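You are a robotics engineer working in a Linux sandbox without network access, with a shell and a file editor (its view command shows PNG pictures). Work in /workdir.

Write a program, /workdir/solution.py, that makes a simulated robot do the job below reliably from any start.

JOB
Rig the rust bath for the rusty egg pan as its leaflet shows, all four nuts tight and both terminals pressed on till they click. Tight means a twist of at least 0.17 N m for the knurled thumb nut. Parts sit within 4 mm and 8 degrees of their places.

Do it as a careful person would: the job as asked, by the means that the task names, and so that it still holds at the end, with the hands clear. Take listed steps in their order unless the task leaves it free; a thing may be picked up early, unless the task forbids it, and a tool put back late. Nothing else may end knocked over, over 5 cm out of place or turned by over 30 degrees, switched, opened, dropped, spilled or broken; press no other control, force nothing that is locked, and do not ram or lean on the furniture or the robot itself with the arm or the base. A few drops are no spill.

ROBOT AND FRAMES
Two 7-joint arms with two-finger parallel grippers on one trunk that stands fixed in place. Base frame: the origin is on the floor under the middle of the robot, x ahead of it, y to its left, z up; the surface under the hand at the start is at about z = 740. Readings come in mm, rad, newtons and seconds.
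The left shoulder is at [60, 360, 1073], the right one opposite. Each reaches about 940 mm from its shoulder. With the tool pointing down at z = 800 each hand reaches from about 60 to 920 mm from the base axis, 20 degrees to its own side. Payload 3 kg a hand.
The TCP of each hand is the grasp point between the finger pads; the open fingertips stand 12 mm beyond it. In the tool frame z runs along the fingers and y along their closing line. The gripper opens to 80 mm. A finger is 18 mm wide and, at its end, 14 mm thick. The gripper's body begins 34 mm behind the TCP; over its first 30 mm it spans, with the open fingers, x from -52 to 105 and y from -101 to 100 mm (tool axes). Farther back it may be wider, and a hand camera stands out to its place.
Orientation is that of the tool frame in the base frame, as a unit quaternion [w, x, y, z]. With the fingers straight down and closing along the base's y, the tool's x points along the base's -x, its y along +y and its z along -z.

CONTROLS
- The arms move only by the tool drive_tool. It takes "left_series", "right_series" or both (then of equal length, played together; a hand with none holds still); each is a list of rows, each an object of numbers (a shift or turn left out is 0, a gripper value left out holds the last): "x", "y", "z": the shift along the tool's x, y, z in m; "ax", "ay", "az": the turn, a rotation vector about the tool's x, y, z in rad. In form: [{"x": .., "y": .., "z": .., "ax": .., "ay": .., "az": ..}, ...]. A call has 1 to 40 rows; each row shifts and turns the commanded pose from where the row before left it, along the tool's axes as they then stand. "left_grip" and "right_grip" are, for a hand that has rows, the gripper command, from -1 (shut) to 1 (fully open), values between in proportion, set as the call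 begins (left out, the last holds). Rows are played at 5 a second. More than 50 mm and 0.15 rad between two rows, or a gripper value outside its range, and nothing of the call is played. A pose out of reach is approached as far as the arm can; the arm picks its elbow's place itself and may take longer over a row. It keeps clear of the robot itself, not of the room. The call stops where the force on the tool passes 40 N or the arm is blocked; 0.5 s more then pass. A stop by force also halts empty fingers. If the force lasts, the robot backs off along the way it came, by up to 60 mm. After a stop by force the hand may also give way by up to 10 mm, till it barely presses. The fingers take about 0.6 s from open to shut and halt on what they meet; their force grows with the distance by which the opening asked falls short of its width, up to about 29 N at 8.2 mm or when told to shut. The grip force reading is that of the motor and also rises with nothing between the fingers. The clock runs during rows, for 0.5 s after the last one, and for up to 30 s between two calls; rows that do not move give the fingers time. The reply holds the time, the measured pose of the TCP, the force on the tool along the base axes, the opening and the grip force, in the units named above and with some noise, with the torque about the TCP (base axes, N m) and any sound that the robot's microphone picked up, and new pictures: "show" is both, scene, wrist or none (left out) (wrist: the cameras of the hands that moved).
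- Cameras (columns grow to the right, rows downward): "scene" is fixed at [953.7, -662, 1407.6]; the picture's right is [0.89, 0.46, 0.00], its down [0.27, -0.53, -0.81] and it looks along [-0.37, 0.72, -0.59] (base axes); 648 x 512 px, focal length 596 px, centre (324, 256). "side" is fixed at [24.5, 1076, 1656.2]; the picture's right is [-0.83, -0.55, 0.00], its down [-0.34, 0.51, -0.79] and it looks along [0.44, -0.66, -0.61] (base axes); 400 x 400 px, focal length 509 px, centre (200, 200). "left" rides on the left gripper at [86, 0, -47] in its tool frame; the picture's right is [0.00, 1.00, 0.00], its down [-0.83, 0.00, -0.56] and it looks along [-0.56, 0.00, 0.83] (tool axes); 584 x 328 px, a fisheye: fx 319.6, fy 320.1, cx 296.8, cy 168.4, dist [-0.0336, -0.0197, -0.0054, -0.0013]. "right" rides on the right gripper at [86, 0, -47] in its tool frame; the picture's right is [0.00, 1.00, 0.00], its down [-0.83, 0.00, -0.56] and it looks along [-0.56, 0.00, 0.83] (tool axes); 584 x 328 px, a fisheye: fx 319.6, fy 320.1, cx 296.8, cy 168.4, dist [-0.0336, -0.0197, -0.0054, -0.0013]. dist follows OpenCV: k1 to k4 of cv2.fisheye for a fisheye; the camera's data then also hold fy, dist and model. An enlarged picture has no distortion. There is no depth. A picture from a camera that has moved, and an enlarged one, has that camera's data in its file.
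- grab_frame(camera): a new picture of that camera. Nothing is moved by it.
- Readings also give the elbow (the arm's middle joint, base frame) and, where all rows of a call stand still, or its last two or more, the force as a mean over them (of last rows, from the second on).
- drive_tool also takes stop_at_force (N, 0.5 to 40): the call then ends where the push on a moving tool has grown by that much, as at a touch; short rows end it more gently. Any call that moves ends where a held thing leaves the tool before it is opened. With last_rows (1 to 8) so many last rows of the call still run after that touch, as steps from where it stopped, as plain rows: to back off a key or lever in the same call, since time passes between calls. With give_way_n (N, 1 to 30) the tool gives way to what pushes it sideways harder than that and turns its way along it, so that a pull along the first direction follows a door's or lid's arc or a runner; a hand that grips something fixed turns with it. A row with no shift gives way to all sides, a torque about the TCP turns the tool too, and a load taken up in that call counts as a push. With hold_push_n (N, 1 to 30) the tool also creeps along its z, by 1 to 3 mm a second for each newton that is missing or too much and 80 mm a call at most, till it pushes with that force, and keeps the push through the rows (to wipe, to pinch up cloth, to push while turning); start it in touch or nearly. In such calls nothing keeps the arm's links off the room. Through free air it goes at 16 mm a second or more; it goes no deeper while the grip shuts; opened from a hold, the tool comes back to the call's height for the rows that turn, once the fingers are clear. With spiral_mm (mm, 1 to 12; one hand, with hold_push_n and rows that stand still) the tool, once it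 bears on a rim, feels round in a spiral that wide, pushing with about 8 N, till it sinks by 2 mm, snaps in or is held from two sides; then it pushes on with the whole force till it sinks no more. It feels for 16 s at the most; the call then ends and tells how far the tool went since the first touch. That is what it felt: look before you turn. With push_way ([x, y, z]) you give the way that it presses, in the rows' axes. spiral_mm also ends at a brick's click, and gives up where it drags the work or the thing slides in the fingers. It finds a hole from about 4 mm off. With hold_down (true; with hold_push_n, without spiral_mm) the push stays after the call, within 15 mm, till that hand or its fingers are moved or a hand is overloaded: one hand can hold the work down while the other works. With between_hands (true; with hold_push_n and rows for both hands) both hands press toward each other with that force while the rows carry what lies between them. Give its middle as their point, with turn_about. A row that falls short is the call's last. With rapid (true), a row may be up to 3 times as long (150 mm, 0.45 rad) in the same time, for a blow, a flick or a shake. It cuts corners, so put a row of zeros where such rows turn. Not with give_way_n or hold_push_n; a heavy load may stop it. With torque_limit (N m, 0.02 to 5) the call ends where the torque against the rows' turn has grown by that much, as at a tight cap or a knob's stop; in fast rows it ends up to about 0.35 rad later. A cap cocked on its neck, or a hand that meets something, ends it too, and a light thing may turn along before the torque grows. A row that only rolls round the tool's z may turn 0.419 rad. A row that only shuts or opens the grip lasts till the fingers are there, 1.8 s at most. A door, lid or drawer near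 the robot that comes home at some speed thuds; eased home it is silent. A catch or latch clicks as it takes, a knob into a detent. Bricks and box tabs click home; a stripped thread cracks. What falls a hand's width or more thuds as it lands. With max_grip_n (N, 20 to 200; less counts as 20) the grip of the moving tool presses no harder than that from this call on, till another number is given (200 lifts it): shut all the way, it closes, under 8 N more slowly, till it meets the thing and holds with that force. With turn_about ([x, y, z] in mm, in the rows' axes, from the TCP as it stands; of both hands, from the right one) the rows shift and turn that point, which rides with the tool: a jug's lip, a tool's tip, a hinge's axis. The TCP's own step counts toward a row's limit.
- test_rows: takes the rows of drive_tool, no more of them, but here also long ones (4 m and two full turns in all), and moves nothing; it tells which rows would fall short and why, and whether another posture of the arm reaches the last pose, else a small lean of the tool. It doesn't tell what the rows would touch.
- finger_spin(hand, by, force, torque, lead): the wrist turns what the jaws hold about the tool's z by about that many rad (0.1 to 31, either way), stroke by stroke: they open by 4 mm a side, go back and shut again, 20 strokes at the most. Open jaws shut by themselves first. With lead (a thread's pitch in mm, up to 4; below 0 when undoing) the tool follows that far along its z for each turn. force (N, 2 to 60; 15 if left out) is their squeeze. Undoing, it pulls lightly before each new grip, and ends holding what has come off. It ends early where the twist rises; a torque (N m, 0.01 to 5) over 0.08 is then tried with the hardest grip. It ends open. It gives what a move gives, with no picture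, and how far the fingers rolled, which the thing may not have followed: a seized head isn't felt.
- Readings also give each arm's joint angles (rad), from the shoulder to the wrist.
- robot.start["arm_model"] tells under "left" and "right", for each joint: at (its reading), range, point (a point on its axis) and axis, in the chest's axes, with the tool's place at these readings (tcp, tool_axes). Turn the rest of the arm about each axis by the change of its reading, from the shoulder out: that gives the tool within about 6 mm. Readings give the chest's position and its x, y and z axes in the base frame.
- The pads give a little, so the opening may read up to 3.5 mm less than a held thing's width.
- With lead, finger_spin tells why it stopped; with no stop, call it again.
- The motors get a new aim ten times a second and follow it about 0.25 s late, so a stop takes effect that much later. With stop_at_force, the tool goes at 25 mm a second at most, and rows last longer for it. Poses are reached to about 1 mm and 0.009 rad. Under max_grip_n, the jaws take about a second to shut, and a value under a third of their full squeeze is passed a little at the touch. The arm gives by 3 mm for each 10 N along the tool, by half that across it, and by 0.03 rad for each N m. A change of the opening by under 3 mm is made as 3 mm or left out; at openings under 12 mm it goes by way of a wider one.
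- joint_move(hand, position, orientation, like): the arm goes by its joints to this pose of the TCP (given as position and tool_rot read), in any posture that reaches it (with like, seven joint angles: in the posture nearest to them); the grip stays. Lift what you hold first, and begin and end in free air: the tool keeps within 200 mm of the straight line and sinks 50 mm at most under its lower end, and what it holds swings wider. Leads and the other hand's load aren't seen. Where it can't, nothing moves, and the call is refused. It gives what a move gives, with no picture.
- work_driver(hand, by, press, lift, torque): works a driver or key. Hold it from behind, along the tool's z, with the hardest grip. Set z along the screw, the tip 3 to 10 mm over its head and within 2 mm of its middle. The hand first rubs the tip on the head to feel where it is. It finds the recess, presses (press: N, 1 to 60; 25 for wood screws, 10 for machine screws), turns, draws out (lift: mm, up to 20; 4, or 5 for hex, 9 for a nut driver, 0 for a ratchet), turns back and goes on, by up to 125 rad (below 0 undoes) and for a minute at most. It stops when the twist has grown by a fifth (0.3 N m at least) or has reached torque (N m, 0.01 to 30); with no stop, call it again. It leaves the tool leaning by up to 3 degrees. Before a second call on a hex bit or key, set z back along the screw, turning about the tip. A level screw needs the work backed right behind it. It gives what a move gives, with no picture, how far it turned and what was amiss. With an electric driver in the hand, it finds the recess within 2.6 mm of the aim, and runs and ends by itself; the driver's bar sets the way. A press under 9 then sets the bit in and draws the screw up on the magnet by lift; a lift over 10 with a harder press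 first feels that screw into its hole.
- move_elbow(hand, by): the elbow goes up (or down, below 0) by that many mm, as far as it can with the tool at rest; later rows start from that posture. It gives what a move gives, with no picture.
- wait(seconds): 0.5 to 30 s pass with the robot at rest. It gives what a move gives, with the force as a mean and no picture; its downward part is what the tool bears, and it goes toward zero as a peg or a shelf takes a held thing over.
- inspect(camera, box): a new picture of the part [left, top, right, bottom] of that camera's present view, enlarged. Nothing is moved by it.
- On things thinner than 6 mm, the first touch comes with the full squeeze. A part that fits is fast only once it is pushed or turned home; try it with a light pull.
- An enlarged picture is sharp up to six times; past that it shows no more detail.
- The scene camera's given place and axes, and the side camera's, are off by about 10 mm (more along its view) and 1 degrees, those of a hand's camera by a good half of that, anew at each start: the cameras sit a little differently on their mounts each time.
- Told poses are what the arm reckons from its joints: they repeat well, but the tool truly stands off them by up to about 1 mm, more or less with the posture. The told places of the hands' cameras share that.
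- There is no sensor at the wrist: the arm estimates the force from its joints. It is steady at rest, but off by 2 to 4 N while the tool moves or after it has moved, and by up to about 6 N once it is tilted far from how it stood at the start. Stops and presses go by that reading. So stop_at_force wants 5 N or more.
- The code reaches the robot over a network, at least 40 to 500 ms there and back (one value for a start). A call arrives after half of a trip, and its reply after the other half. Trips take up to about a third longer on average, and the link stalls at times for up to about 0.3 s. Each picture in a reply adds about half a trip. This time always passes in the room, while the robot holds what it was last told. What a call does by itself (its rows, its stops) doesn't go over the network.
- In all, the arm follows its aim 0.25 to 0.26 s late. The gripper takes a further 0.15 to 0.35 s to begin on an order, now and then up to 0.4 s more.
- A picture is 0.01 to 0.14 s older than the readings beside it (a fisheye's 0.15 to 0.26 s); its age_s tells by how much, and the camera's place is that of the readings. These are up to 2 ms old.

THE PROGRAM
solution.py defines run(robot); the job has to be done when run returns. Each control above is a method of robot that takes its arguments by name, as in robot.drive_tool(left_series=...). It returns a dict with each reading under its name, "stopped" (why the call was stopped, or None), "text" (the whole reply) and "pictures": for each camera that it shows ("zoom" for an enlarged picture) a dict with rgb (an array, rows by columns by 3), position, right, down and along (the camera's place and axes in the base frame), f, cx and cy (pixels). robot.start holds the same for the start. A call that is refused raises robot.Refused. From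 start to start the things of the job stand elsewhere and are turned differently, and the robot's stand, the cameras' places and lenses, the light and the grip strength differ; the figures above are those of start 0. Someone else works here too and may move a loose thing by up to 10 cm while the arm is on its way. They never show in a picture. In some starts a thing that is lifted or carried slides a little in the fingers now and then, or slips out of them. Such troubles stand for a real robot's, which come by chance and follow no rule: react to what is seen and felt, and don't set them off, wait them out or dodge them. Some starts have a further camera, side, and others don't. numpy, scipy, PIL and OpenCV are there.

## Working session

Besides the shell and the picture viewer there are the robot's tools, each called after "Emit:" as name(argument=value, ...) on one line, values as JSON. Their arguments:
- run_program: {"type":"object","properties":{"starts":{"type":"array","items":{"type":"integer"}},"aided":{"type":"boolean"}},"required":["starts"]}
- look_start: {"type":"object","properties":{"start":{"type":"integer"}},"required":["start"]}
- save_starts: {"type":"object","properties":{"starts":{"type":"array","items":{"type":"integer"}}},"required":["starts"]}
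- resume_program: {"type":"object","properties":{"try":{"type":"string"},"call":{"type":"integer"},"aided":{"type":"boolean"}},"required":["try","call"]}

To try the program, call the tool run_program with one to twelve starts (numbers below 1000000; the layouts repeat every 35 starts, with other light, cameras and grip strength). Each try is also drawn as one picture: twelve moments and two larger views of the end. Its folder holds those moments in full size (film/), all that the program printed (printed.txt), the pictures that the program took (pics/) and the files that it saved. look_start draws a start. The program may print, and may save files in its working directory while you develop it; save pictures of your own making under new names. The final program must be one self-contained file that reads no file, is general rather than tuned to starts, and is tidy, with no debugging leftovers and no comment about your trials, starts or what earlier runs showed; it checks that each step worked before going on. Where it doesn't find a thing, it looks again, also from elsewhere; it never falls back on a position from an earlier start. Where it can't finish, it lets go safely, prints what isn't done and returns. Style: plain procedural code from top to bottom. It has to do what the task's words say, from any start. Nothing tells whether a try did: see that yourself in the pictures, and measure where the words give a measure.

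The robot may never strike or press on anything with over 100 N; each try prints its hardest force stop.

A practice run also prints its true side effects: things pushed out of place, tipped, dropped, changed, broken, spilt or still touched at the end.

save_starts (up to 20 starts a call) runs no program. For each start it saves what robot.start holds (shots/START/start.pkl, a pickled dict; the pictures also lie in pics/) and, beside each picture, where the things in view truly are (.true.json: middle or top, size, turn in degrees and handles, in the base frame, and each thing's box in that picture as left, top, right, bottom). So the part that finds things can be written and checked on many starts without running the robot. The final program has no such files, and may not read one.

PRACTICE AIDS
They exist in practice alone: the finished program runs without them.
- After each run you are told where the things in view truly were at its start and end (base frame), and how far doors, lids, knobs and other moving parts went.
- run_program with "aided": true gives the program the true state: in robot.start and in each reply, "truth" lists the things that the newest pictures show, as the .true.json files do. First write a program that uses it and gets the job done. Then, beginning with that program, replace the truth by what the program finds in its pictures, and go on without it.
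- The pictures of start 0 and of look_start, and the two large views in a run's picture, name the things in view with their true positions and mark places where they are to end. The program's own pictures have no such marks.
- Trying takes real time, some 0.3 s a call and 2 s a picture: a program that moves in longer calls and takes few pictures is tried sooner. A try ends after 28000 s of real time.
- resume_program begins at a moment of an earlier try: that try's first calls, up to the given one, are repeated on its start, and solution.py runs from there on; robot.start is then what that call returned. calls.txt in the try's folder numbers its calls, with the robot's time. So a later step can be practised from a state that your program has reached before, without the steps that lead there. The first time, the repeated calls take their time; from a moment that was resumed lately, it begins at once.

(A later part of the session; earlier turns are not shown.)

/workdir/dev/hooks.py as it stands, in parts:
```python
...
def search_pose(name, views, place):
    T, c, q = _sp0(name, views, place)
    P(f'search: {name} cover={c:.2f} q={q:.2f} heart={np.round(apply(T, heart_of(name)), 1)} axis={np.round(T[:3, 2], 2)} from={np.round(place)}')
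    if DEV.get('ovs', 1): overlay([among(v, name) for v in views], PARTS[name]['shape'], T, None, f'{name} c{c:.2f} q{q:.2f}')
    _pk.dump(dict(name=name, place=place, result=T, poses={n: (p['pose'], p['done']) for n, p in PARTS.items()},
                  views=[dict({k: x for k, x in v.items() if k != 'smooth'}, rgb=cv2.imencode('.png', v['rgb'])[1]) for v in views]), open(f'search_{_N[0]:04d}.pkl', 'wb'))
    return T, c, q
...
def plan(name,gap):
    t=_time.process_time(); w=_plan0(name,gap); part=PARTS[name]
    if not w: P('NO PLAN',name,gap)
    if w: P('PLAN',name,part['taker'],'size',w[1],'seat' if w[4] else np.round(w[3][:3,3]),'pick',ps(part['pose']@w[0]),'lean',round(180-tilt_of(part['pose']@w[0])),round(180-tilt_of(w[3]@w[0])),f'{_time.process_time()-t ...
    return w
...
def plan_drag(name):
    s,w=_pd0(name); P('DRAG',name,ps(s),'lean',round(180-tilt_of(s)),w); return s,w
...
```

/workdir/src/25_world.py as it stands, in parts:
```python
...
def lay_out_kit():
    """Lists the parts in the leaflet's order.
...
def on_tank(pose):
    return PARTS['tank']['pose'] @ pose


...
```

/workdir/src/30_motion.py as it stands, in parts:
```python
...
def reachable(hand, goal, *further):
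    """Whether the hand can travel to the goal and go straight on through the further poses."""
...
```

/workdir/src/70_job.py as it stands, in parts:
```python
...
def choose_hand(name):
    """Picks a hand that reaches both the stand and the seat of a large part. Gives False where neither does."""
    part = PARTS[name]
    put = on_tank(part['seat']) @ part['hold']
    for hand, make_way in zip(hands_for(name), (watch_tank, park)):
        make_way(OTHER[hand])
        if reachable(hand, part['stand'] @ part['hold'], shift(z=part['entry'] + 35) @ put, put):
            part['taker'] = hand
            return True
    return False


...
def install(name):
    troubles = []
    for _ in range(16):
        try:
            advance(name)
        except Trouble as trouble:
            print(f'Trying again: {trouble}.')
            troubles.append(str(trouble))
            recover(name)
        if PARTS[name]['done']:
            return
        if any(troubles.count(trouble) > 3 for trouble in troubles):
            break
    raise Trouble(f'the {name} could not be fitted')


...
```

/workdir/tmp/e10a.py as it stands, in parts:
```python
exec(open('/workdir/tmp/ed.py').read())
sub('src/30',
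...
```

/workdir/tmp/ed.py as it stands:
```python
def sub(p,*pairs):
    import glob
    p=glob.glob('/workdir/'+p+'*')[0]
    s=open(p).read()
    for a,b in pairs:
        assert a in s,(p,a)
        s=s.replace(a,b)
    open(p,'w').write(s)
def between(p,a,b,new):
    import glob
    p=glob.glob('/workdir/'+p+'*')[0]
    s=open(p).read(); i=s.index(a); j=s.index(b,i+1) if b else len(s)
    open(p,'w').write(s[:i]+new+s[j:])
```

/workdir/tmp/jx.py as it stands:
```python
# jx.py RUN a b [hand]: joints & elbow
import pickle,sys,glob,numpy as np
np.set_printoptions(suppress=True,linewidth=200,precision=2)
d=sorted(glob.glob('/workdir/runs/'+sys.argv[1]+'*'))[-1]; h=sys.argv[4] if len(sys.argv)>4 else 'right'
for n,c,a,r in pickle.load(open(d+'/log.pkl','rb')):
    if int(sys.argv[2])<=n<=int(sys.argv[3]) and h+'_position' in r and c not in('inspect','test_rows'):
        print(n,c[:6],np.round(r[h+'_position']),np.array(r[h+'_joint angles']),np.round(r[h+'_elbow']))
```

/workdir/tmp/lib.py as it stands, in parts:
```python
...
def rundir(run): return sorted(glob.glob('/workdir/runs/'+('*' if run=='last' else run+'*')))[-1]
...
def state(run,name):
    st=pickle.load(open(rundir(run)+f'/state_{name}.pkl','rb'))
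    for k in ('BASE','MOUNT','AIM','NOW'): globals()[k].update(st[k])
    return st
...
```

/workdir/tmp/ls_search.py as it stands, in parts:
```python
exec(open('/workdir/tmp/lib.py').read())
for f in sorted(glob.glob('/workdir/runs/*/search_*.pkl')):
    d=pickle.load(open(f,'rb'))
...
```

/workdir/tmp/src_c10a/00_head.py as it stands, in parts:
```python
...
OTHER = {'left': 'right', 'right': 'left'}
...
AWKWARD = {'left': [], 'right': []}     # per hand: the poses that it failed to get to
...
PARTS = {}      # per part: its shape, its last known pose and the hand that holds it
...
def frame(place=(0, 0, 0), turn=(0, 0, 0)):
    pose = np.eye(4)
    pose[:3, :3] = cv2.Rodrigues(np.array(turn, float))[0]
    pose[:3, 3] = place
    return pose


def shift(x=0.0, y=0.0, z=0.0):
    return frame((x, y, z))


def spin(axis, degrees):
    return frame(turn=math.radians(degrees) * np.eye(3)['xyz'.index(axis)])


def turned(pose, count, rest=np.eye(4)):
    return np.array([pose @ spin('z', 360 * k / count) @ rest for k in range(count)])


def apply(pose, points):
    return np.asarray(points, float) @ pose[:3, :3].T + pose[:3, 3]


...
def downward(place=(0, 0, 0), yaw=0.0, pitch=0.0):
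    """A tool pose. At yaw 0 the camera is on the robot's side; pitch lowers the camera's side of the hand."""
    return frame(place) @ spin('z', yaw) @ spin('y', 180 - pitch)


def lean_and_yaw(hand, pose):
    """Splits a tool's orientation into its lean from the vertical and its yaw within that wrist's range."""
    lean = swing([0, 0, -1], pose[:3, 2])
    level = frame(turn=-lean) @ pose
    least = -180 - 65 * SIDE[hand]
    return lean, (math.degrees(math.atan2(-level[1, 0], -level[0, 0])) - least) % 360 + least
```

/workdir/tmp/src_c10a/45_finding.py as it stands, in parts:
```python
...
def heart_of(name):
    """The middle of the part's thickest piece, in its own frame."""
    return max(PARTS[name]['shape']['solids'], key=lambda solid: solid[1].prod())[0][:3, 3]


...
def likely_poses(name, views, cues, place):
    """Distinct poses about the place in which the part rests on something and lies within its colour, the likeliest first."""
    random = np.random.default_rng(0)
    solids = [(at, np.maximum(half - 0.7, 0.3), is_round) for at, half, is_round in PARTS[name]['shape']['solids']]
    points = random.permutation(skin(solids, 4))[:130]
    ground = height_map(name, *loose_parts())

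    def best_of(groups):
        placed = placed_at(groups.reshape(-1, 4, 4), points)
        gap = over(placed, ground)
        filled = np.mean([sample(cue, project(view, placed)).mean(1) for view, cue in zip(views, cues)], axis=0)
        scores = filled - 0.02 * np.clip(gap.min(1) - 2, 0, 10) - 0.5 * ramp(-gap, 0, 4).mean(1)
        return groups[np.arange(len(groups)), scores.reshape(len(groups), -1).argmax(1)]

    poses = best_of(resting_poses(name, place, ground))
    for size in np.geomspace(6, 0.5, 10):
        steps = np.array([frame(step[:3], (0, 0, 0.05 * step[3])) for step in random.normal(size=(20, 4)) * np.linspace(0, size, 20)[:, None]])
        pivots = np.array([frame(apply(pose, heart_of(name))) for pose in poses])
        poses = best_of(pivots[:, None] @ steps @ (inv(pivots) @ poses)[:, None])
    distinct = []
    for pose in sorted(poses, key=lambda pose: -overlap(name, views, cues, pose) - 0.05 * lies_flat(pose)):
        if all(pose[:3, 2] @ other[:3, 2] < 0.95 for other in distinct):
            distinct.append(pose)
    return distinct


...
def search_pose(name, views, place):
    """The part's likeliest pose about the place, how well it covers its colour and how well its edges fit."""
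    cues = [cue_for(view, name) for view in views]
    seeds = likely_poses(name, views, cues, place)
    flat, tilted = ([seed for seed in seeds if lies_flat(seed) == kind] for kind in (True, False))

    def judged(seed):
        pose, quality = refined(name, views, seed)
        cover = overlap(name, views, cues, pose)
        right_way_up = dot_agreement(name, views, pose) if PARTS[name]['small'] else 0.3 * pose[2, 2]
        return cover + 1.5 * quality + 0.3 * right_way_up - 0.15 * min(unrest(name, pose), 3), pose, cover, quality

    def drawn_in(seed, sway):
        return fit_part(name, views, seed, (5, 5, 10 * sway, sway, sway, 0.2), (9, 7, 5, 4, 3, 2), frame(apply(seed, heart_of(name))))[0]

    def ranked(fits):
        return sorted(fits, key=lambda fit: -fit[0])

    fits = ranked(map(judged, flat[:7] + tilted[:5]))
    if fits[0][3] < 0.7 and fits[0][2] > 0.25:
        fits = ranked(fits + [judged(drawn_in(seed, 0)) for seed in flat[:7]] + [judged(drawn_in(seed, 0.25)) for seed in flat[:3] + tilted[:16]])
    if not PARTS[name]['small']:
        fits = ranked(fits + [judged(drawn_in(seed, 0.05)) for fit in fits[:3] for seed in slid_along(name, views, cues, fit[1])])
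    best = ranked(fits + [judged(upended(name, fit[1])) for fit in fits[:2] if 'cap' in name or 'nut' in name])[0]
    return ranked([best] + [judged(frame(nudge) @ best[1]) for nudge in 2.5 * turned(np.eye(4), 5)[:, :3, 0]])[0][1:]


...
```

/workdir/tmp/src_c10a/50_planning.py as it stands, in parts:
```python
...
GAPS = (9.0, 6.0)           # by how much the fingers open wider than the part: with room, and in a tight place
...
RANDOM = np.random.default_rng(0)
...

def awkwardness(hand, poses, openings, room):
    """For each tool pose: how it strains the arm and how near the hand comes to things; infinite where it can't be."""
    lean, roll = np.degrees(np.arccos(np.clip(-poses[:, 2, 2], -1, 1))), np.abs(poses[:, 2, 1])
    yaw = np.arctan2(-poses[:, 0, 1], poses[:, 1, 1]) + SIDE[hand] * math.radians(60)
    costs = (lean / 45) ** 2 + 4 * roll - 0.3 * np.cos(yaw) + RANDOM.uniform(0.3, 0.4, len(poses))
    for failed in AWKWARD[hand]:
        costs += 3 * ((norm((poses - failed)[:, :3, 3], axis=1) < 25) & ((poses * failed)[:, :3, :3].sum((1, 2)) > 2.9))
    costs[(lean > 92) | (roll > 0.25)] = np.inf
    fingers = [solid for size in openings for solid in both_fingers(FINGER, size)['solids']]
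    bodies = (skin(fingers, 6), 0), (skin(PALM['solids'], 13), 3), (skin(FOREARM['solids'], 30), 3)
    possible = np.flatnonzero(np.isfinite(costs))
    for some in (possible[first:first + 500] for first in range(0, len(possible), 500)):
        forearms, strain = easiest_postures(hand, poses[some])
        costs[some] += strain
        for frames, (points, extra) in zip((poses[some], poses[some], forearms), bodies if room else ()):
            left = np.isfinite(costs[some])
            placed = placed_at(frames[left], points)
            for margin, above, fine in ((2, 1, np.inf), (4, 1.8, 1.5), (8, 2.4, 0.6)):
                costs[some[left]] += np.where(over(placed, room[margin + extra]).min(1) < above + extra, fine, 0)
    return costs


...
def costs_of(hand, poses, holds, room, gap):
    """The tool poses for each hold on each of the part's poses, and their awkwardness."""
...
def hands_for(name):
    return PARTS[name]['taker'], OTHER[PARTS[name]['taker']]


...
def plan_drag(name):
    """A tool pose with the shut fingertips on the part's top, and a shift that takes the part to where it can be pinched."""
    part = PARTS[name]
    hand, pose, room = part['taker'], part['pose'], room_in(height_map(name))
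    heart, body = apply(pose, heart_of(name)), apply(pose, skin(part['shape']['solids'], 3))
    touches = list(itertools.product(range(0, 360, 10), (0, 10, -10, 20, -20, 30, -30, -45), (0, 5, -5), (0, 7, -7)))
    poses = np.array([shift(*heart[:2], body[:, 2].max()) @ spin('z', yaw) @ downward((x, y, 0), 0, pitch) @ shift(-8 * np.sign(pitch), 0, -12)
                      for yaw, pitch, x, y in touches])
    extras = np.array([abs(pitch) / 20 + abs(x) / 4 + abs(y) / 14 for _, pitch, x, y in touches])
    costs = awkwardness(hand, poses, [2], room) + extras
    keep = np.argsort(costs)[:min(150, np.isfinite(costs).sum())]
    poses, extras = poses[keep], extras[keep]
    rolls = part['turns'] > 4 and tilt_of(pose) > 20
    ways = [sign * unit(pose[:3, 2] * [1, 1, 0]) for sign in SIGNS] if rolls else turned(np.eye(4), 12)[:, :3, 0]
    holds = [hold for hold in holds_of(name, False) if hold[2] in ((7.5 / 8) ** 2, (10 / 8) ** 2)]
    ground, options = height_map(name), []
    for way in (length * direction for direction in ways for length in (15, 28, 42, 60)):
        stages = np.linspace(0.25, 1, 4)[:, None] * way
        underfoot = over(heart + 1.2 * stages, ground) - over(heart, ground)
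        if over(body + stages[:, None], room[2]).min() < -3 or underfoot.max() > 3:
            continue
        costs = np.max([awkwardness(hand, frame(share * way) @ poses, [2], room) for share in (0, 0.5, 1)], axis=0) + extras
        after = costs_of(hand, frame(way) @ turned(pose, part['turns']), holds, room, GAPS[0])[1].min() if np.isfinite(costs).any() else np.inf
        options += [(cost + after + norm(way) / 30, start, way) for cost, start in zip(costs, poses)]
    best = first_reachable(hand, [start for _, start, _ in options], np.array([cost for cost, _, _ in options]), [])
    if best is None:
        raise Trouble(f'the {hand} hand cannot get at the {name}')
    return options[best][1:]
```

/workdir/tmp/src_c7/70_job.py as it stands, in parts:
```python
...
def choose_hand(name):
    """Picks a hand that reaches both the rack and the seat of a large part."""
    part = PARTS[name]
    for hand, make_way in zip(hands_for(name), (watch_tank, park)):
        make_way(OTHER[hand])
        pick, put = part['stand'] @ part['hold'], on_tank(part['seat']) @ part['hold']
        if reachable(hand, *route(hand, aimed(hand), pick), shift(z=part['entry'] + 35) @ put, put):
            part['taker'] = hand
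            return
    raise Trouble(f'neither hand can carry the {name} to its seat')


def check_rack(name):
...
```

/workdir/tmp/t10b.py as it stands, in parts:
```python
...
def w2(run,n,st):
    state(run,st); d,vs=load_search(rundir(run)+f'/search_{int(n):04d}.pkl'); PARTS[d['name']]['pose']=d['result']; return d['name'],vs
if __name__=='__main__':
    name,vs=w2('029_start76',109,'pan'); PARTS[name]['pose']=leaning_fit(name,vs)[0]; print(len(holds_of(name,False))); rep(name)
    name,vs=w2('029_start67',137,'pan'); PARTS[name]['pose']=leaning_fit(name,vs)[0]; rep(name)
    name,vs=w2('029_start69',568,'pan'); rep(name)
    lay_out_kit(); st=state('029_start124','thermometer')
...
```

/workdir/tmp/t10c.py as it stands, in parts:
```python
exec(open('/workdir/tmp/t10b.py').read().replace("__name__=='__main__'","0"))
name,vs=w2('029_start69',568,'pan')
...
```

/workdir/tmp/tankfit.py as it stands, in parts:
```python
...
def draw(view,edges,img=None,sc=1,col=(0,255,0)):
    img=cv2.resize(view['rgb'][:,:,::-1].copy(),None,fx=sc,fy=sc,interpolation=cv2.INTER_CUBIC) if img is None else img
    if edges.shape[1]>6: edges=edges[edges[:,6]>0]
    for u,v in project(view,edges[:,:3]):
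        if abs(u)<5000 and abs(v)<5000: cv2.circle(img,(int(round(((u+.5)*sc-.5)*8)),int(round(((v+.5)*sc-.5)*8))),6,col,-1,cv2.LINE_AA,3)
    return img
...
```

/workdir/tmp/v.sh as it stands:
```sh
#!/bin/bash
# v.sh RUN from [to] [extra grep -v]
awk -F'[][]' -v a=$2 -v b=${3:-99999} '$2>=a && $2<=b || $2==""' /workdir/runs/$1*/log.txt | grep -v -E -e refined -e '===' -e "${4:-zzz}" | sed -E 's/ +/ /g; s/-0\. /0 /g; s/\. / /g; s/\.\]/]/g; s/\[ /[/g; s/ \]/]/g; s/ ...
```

```bash
cd /workdir && W=260 tmp/v.sh 031_start80 555 680 | grep -v -E "regauge|grasp:" | cut -c1-150; python3 tmp/jx.py 031_start80 588 594; python3 tmp/jx.py 031_start80 613 618;  python3 tmp/jx.py 031_start80 636 646; python3 tmp/jx.py 031_start103 636 641; cat tmp/t9d.py
```

```text
[558] search: black cap cover=0.79 q=0.90 heart=[196.6 -205.4 8.1] axis=[0.43 -0.9 0] from=[197 -206 14]
[560] PLAN black cap right size 22.6 [29 -258 38] pick [198.2 -204.7 17.9] [37.9 -165.7 3.4] lean 10 10 12.8s
[573] let go black cap [29.3 -257.5 38.2] [90.4 -52.6 90.6] lean 10 w 22.2 F [1.9, 0.5, 3.7]
[575] --- advance black cap t 1630.9
[581] search: black cap cover=0.42 q=0.89 heart=[35 -267.5 38.6] axis=[0.5 -0.86 0] from=[35 -267 38]
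[583] PLAN black cap right size 26.2 [141 -334 72] pick [37.8 -272.5 47.2] [-139.4 80.3 37.4] lean 30 60 0.9s
[591] TROUBLE the right arm does not get to where it is wanted
[598] let go black cap [29 -258.5 38.6] [90.6 -52.5 90.8] lean 30 w 26.1 F [1.1, 0.5, 3.9]
[600] --- advance black cap t 1676.0
[606] search: black cap cover=0.47 q=0.89 heart=[35.4 -268.2 38.4] axis=[0.5 -0.87 0] from=[35 -268 39]
[608] PLAN black cap right size 26.2 [141 -334 72] pick [38.2 -273.2 47] [-139.2 80.4 37.2] lean 30 60 0.9s
[616] TROUBLE the right arm does not get to where it is wanted
[620] SLID black cap [-0.5 -0.1 0.1] [0 -6.1 0]
[623] > stopped in row 5 (right hand): touch
[623] let go black cap [29.1 -258.4 40.2] [90.7 -52.5 90.9] lean 24 w 26.1 F [1.1, -0.3, 0.2]
[625] --- advance black cap t 1721.2
[631] search: black cap cover=0.52 q=0.89 heart=[35.4 -268.9 38.4] axis=[0.5 -0.87 0] from=[35 -268 40]
[633] PLAN black cap right size 26.2 [141 -334 72] pick [38.2 -273.8 47.1] [-139.3 80.2 37.2] lean 30 60 0.9s
[646] let go black cap [141.2 -334.8 71.7] [0.1 -0.2 -89.9] lean 60 w 26.1 F [-0.1, -1.1, 4.4]
[648] --- advance black cap t 1766.5
[656] PLAN black cap right size 16.4 seat pick [141.6 -334.6 90.1] [-0.5 -180 0] lean 0 0 0.3s
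[664] gauge: black cap q=0.82 [0.7 0.3 209.7] [0.2 0.1 -0.4] d=[0.3 0.1 0] [0 -0.2 0] [0.1 0.2 -0.1] [0 0 -0]
[664] refit: pan q=0.50 [-1.3 -0.1 16.8] [-0.1 0.3 -0.2] d=[0.1 0 0] [0 0.2 -0.1] [0.1 0.2 -0.1] [0 0 -0]
[668] gauge: black cap q=0.85 [0.1 0.1 175.8] [-0.4 -0.1 0.1] d=[0.3 0 -0.1] [0 0.2 0] [0.2 0.1 -0.3] [0 0 -0]
[669] > heard: snap
[669] let go black cap [1.3 0.1 174.5] [-0.2 -0.5 0] lean 1 w 16.0 F [-1.0, -4.9, 27.1]
[673] fasten: black cap q=0.96 [0 0.3 174] [-0.5 0.2 0.2] d=[0 0.3 0] [-0.5 0.2 0.2] [-0.1 0.1 -0.2] [0 0 0]
[673] --- advance red cap t 1807.5
[680] search: red cap cover=0.86 q=0.88 heart=[177.9 -357.5 10] axis=[0 0 1] from=[178 -359 10]
588 drive_ [ 597. -218.  799.] [-0.08  0.59  0.23  2.01  0.49  0.83 -2.35] [ 304. -360. 1291.]
589 drive_ [ 597. -218.  844.] [-0.09  0.49  0.24  2.04  0.48  0.9  -2.31] [ 281. -360. 1314.]
591 drive_ [ 704. -271.  886.] [ 0.53  1.03 -0.28  1.11 -0.53  1.74 -0.81] [ 340. -221. 1168.]
592 drive_ [ 703. -271.  926.] [ 0.54  0.97 -0.29  1.12 -0.55  1.77 -0.84] [ 333. -222. 1188.]
593 drive_ [ 597. -218.  885.] [-0.08  0.41  0.22  2.04  0.48  0.97 -2.29] [ 260. -358. 1332.]
594 drive_ [ 598. -219.  807.] [-0.08  0.57  0.23  2.02  0.49  0.83 -2.34] [ 299. -360. 1296.]
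613 drive_ [ 598. -218.  798.] [-0.07  0.59  0.22  2.02  0.5   0.82 -2.35] [ 303. -359. 1291.]
614 drive_ [ 597. -218.  843.] [-0.08  0.49  0.23  2.04  0.49  0.89 -2.32] [ 280. -359. 1314.]
616 drive_ [ 700. -271.  881.] [ 0.64  0.83 -0.34  1.51 -0.72  1.37 -0.85] [ 305. -210. 1228.]
617 drive_ [ 700. -271.  921.] [ 0.65  0.76 -0.34  1.52 -0.73  1.41 -0.89] [ 295. -215. 1247.]
618 drive_ [ 598. -218.  880.] [-0.07  0.41  0.21  2.04  0.5   0.96 -2.3 ] [ 262. -356. 1330.]
637 drive_ [ 598. -219.  799.] [-0.02  0.58  0.17  2.01  0.53  0.84 -2.38] [ 302. -352. 1292.]
638 drive_ [ 598. -219.  799.] [-0.02  0.58  0.17  2.01  0.53  0.84 -2.38] [ 302. -352. 1292.]
639 drive_ [ 598. -219.  843.] [-0.03  0.49  0.18  2.03  0.52  0.91 -2.34] [ 280. -353. 1314.]
641 drive_ [ 701. -288.  907.] [-0.06  0.64 -0.09  1.72  1.15  1.32  0.8 ] [ 313. -383. 1278.]
642 drive_ [ 701. -288.  848.] [-0.07  0.75 -0.07  1.69  1.17  1.28  0.72] [ 335. -385. 1248.]
644 drive_ [ 701. -288.  849.] [-0.07  0.75 -0.07  1.69  1.17  1.29  0.72] [ 335. -385. 1248.]
645 drive_ [ 700. -289.  845.] [-0.07  0.76 -0.07  1.69  1.17  1.28  0.72] [ 336. -386. 1246.]
646 drive_ [ 701. -289.  840.] [-0.07  0.77 -0.07  1.68  1.17  1.28  0.71] [ 337. -386. 1243.]
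636 drive_ [ 629. -180.  814.] [0.08 0.66 0.12 1.82 0.47 0.98 0.76] [ 316. -328. 1274.]
638 drive_ [ 657. -135.  910.] [-0.21  1.19  0.73  0.94  0.1   1.89 -2.23] [ 381. -371. 1132.]
639 move_e [ 658. -135.  910.] [-0.01  1.1   0.32  0.92  0.41  1.94 -2.37] [ 377. -338. 1148.]
640 drive_ [ 658. -135.  950.] [ 0.    1.04  0.28  0.91  0.46  1.99 -2.35] [ 373. -336. 1164.]
641 drive_ [ 628. -180.  909.] [ 0.46  0.5  -0.32  1.81  0.65  1.22  0.7 ] [ 269. -284. 1312.]
# forearm_gap on all logged travel goals
exec(open('/workdir/tmp/pl3.py').read())
for run in sys.argv[1:]:
    d=rundir(run); L=pickle.load(open(d+'/log.pkl','rb'))
    sts=sorted((pickle.load(open(f,'rb')) for f in glob.glob(d+'/state_*.pkl')),key=lambda s:s['N'])
    lay_out_kit(); state(run,'bridge'); k=0; rows=[]
    cache={}
    for n,c,a,r in L:
        NOW.update(r)
        while k<len(sts) and sts[k]['N']<=n:
            for nm,p in sts[k]['PARTS'].items():
                if p['done']: PARTS[nm].update(pose=p['pose'],done=True)
            k+=1; cache={}
        if c!='drive_tool' or n<25: continue
        if 'H' not in cache: cache['H']=height_map()
        hm=height_map; height_map=lambda *a: cache['H']
        for h in BASE:
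            if any(key.startswith(h) for key in a) or True:
                if tool(h)[2,3]<250 and cache.get(h)!=tuple(np.round(NOW[h+'_position'])):
                    cache[h]=tuple(np.round(NOW[h+'_position'])); rows.append((forearm_gap(h,tool(h)),n,h))
        height_map=hm
    rows.sort(); print(run,len(rows),[(round(g),n,h[0]) for g,n,h in rows[:12]],flush=True)
```

```bash
cd /workdir && cat > tmp/e10b.py <<'E'
exec(open('/workdir/tmp/ed.py').read())
sub('src/50',
('''def awkwardness(hand''','''def failures_near(hand, poses):
    """For each tool pose: how often the hand has failed to get to its like."""
    return sum((norm((poses - failed)[:, :3, 3], axis=1) < 25) & ((poses * failed)[:, :3, :3].sum((1, 2)) > 2.65) for failed in AWKWARD[hand])


def awkwardness(hand'''),
('''    costs = (lean / 45) ** 2 + 4 * roll - 0.3 * np.cos(yaw) + RANDOM.uniform(0.3, 0.4, len(poses))
    for failed in AWKWARD[hand]:
        costs += 3 * ((norm((poses - failed)[:, :3, 3], axis=1) < 25) & ((poses * failed)[:, :3, :3].sum((1, 2)) > 2.9))
''','''    costs = (lean / 45) ** 2 + 4 * roll - 0.3 * np.cos(yaw) + 3 * failures_near(hand, poses) + RANDOM.uniform(0.3, 0.4, len(poses))
'''))
sub('src/70',
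('''    put = on_tank(part['seat']) @ part['hold']
    for hand, make_way in zip(hands_for(name), (watch_tank, park)):
        make_way(OTHER[hand])
        if reachable(hand, part['stand'] @ part['hold'], shift(z=part['entry'] + 35) @ put, put):
''','''    pick, put = part['stand'] @ part['hold'], on_tank(part['seat']) @ part['hold']
    for hand, make_way in zip(hands_for(name), (watch_tank, park)):
        if np.any(failures_near(hand, np.array([pick, put]))):
            return False
        make_way(OTHER[hand])
        if reachable(hand, pick, shift(z=part['entry'] + 35) @ put, put):
'''),
('''"""Picks a hand that reaches both the stand and the seat of a large part. Gives False where neither does."""''',
 '''"""Picks a hand that reaches both the stand and the seat of a large part. Gives False where that is in doubt."""'''),
("for _ in range(16):","for _ in range(20):"),("troubles.count(trouble) > 3","troubles.count(trouble) > 5"))
E
python3 tmp/e10b.py; cat > tmp/t10d.py <<'E'
exec(open('/workdir/tmp/t10b.py').read().replace("__name__=='__main__'","0"))
# plans for the large parts at their stands after one failure at the seat / at the stand
for run in ('031_start54','031_start100','031_start78'):
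  for where in ('seat','stand'):
    lay_out_kit(); state(run,'bridge'); print('==',run,where)
    for name,part in PARTS.items():
        if not part['small'] and not part['done']:
            for h in AWKWARD: AWKWARD[h].clear()
            AWKWARD[part['taker']].append(part[where]@part['hold']); t0=part['taker']
            w=plan(name,False) or plan(name,True)
            print('  ',name,t0,'->',*(['NONE'] if not w else [part['taker'],'seat' if w[4] else 'stand',round(lean_and_yaw(part['taker'],part['pose']@w[0])[1]),round(lean_and_yaw(part['taker'],w[3]@w[0])[1])]),end=';')
            part.update(pose=part['seat'],done=True)
    print()
E
python3 tmp/t10d.py
```

```text
== 031_start54 seat
   pan right -> right seat 0 0;   screen 1 left -> left seat -90 90;   screen 2 left -> left seat -90 90;   anode 1 right -> right seat 90 90;   anode 2 right -> right seat 90 90;   anode 3 right -> right seat 90 90;   anode 4 right -> right seat 90 90;   bridge left -> left seat -90 -90;   short link 1 left -> left seat -90 -180;   short link 2 left -> left seat -90 -180;   long link left -> left seat -90 90;   terminal link left -> left seat -90 90;
== 031_start54 stand
   pan right -> right seat 0 0;   screen 1 left -> left seat 90 -90;   screen 2 left -> left seat 90 -90;   anode 1 right -> right seat 90 90;   anode 2 right -> right seat 90 90;   anode 3 right -> right seat 90 90;   anode 4 right -> right seat 90 90;   bridge left -> left seat -90 -90;   short link 1 left -> left seat 90 0;   short link 2 left -> left seat 90 0;   long link left -> left seat 90 -90;   terminal link left -> left seat 90 -90;
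== 031_start100 seat
   pan right -> right seat 0 0;   screen 1 left -> left seat -90 90;   screen 2 left -> left seat -90 90;   anode 1 right -> left seat -90 -90;   anode 2 right -> right seat 90 90;   anode 3 right -> right seat 90 90;   anode 4 right -> right seat 90 90;   bridge left -> left seat -90 -90;   short link 1 left -> left seat -90 -180;   short link 2 left -> left seat -90 -180;   long link left -> left seat -90 90;   terminal link left -> left seat -90 90;
== 031_start100 stand
   pan right -> right seat 0 0;   screen 1 left -> left seat 90 -90;   screen 2 left -> left seat 90 -90;   anode 1 right -> left seat -90 -90;   anode 2 right -> right seat 90 90;   anode 3 right -> right seat 90 90;   anode 4 right -> right seat 90 90;   bridge left -> left seat -90 -90;   short link 1 left -> left seat 90 0;   short link 2 left -> left seat 90 0;   long link left -> left seat 90 -90;   terminal link left -> left seat 90 -90;
== 031_start78 seat
   pan right -> right seat 0 0;   screen 1 left -> left seat -90 90;   screen 2 left -> left seat -90 90;   anode 1 right -> right seat 90 90;   anode 2 right -> right seat 90 90;   anode 3 right -> right seat 90 90;   anode 4 right -> right seat 90 90;   bridge left -> left seat -90 -90;   short link 1 left -> left seat -90 -180;   short link 2 left -> left seat -90 -180;   long link left -> left seat -90 -90;   terminal link left -> left seat -90 90;
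== 031_start78 stand
   pan right -> right seat 0 0;   screen 1 left -> left seat 90 -90;   screen 2 left -> left seat 90 -90;   anode 1 right -> right seat 90 90;   anode 2 right -> right seat 90 90;   anode 3 right -> right seat 90 90;   anode 4 right -> right seat 90 90;   bridge left -> left seat -90 -90;   short link 1 left -> left seat 90 0;   short link 2 left -> left seat 90 0;   long link left -> left seat 90 -90;   terminal link left -> left seat 90 -90;
```

```bash
cd /workdir && python3 - <<'E'
import glob,re,collections
R=collections.defaultdict(list)
for d in sorted(glob.glob('runs/0*_start*')):
    m=re.match(r'runs/(\d+)_start(\d+)',d)
    if int(m[1])<24: continue
    try: t=open(d+'/printed.txt').read()
    except: continue
    if 'rigged' in t or 'Not done' in t: R[int(m[2])%35].append(f"{m[1]}:{m[2]}{'+' if 'rigged' in t else '-'}")
for k in range(35): print(k,*R[k])
E
awk 'length>140{print FILENAME": "FNR": "length}' src/*.py
```

```text
0 024:35- 025:35+ 029:70-
1 025:36+ 029:71-
2 025:37+ 029:72+
3 025:38- 029:73-
4 025:39- 029:74+
5 024:40+ 029:75+
6 025:41-
7 025:42+ 029:77+
8 024:43+ 025:43- 031:78+
9 025:44+ 031:79+
10 025:45+ 031:80+
11 025:46- 031:81+
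12 026:47+ 027:82-
13 026:48+ 031:83+
14 026:49+ 031:84+
15 026:50- 027:85+
16 026:51+ 031:86+
17 026:52+ 031:87+
18 026:53+ 031:88+
19 026:54- 027:89- 029:124- 031:54-
20 026:55- 027:90+
21 026:56+
22 026:57+ 027:92+
23 026:58+
24 027:59+
25 027:60+
26 027:61-
27 027:62+
28 027:63+
29 027:64+
30 024:65- 025:65- 031:100+
31 027:66+
32 029:67-
33 029:68- 031:103+
34 029:69-
src/45_finding.py: 98: 143
src/45_finding.py: 172: 146
src/50_planning.py: 37: 142
src/50_planning.py: 172: 143
src/50_planning.py: 188: 143
```

```bash
cd /workdir && cat > tmp/e10c.py <<'E'
exec(open('/workdir/tmp/ed.py').read())
sub('src/45',
("""        steps = np.array([frame(step[:3], (0, 0, 0.05 * step[3])) for step in random.normal(size=(20, 4)) * np.linspace(0, size, 20)[:, None]])
""","""        draws = random.normal(size=(20, 4)) * np.linspace(0, size, 20)[:, None]
        steps = np.array([frame(draw[:3], (0, 0, 0.05 * draw[3])) for draw in draws])
"""),
("""        fits = ranked(fits + [judged(drawn_in(seed, 0)) for seed in flat[:7]] + [judged(drawn_in(seed, 0.25)) for seed in flat[:3] + tilted[:16]])
""","""        fits = ranked(fits + [judged(drawn_in(seed, 0)) for seed in flat[:7]]
                      + [judged(drawn_in(seed, 0.25)) for seed in flat[:3] + tilted[:16]])
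"""))
sub('src/50',
("""    return sum((norm((poses - failed)[:, :3, 3], axis=1) < 25) & ((poses * failed)[:, :3, :3].sum((1, 2)) > 2.65) for failed in AWKWARD[hand])
""","""    return sum((norm((poses - failed)[:, :3, 3], axis=1) < 25) & ((poses * failed)[:, :3, :3].sum((1, 2)) > 2.65)
               for failed in AWKWARD[hand])
"""),
("""    poses = np.array([shift(*heart[:2], body[:, 2].max()) @ spin('z', yaw) @ downward((x, y, 0), 0, pitch) @ shift(-8 * np.sign(pitch), 0, -12)
                      for yaw, pitch, x, y in touches])
""","""    top = shift(*heart[:2], body[:, 2].max())
    poses = np.array([top @ spin('z', yaw) @ downward((x, y, 0), 0, pitch) @ shift(-8 * np.sign(pitch), 0, -12)
                      for yaw, pitch, x, y in touches])
"""),
("""        after = costs_of(hand, frame(way) @ turned(pose, part['turns']), holds, room, GAPS[0])[1].min() if np.isfinite(costs).any() else np.inf
        options += [(cost + after + norm(way) / 30, start, way) for cost, start in zip(costs, poses)]
""","""        if np.isfinite(costs).any():
            after = costs_of(hand, frame(way) @ turned(pose, part['turns']), holds, room, GAPS[0])[1].min()
            options += [(cost + after + norm(way) / 30, start, way) for cost, start in zip(costs, poses)]
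"""))
E
python3 tmp/e10c.py; awk 'length>140{print FILENAME": "FNR": "length}' src/*.py; cat > tmp/t10e.py <<'E'
exec(open('/workdir/tmp/t10b.py').read().replace("__name__=='__main__'","0"))
for run,n in (('029_start69',568),('029_start72',612)):
    n=max(int(f[-8:-4]) for f in glob.glob(rundir(run)+'/search_*') if int(f[-8:-4])<=n)
    name,vs=w2(run,n,'pan')
    try: print(plan_drag(name))
    except Trouble as e: print(e)
print(search_pose(name,vs,apply(PARTS[name]['pose'],heart_of(name)))[1:])
E
python3 tmp/t10e.py; ./build.py dev ovq=0.3 ovs=0
```

```text
the right hand cannot get at the nut 3
(array([[  -0.17,   -0.98,    0.  ,   -5.74],
       [  -0.98,    0.17,    0.  , -216.41],
       [  -0.  ,    0.  ,   -1.  ,   27.64],
       [   0.  ,    0.  ,    0.  ,    1.  ]]), array([-14.  , -24.25,   0.  ]))
(np.float64(0.8852264321519017), 0.9069767441860465)
```

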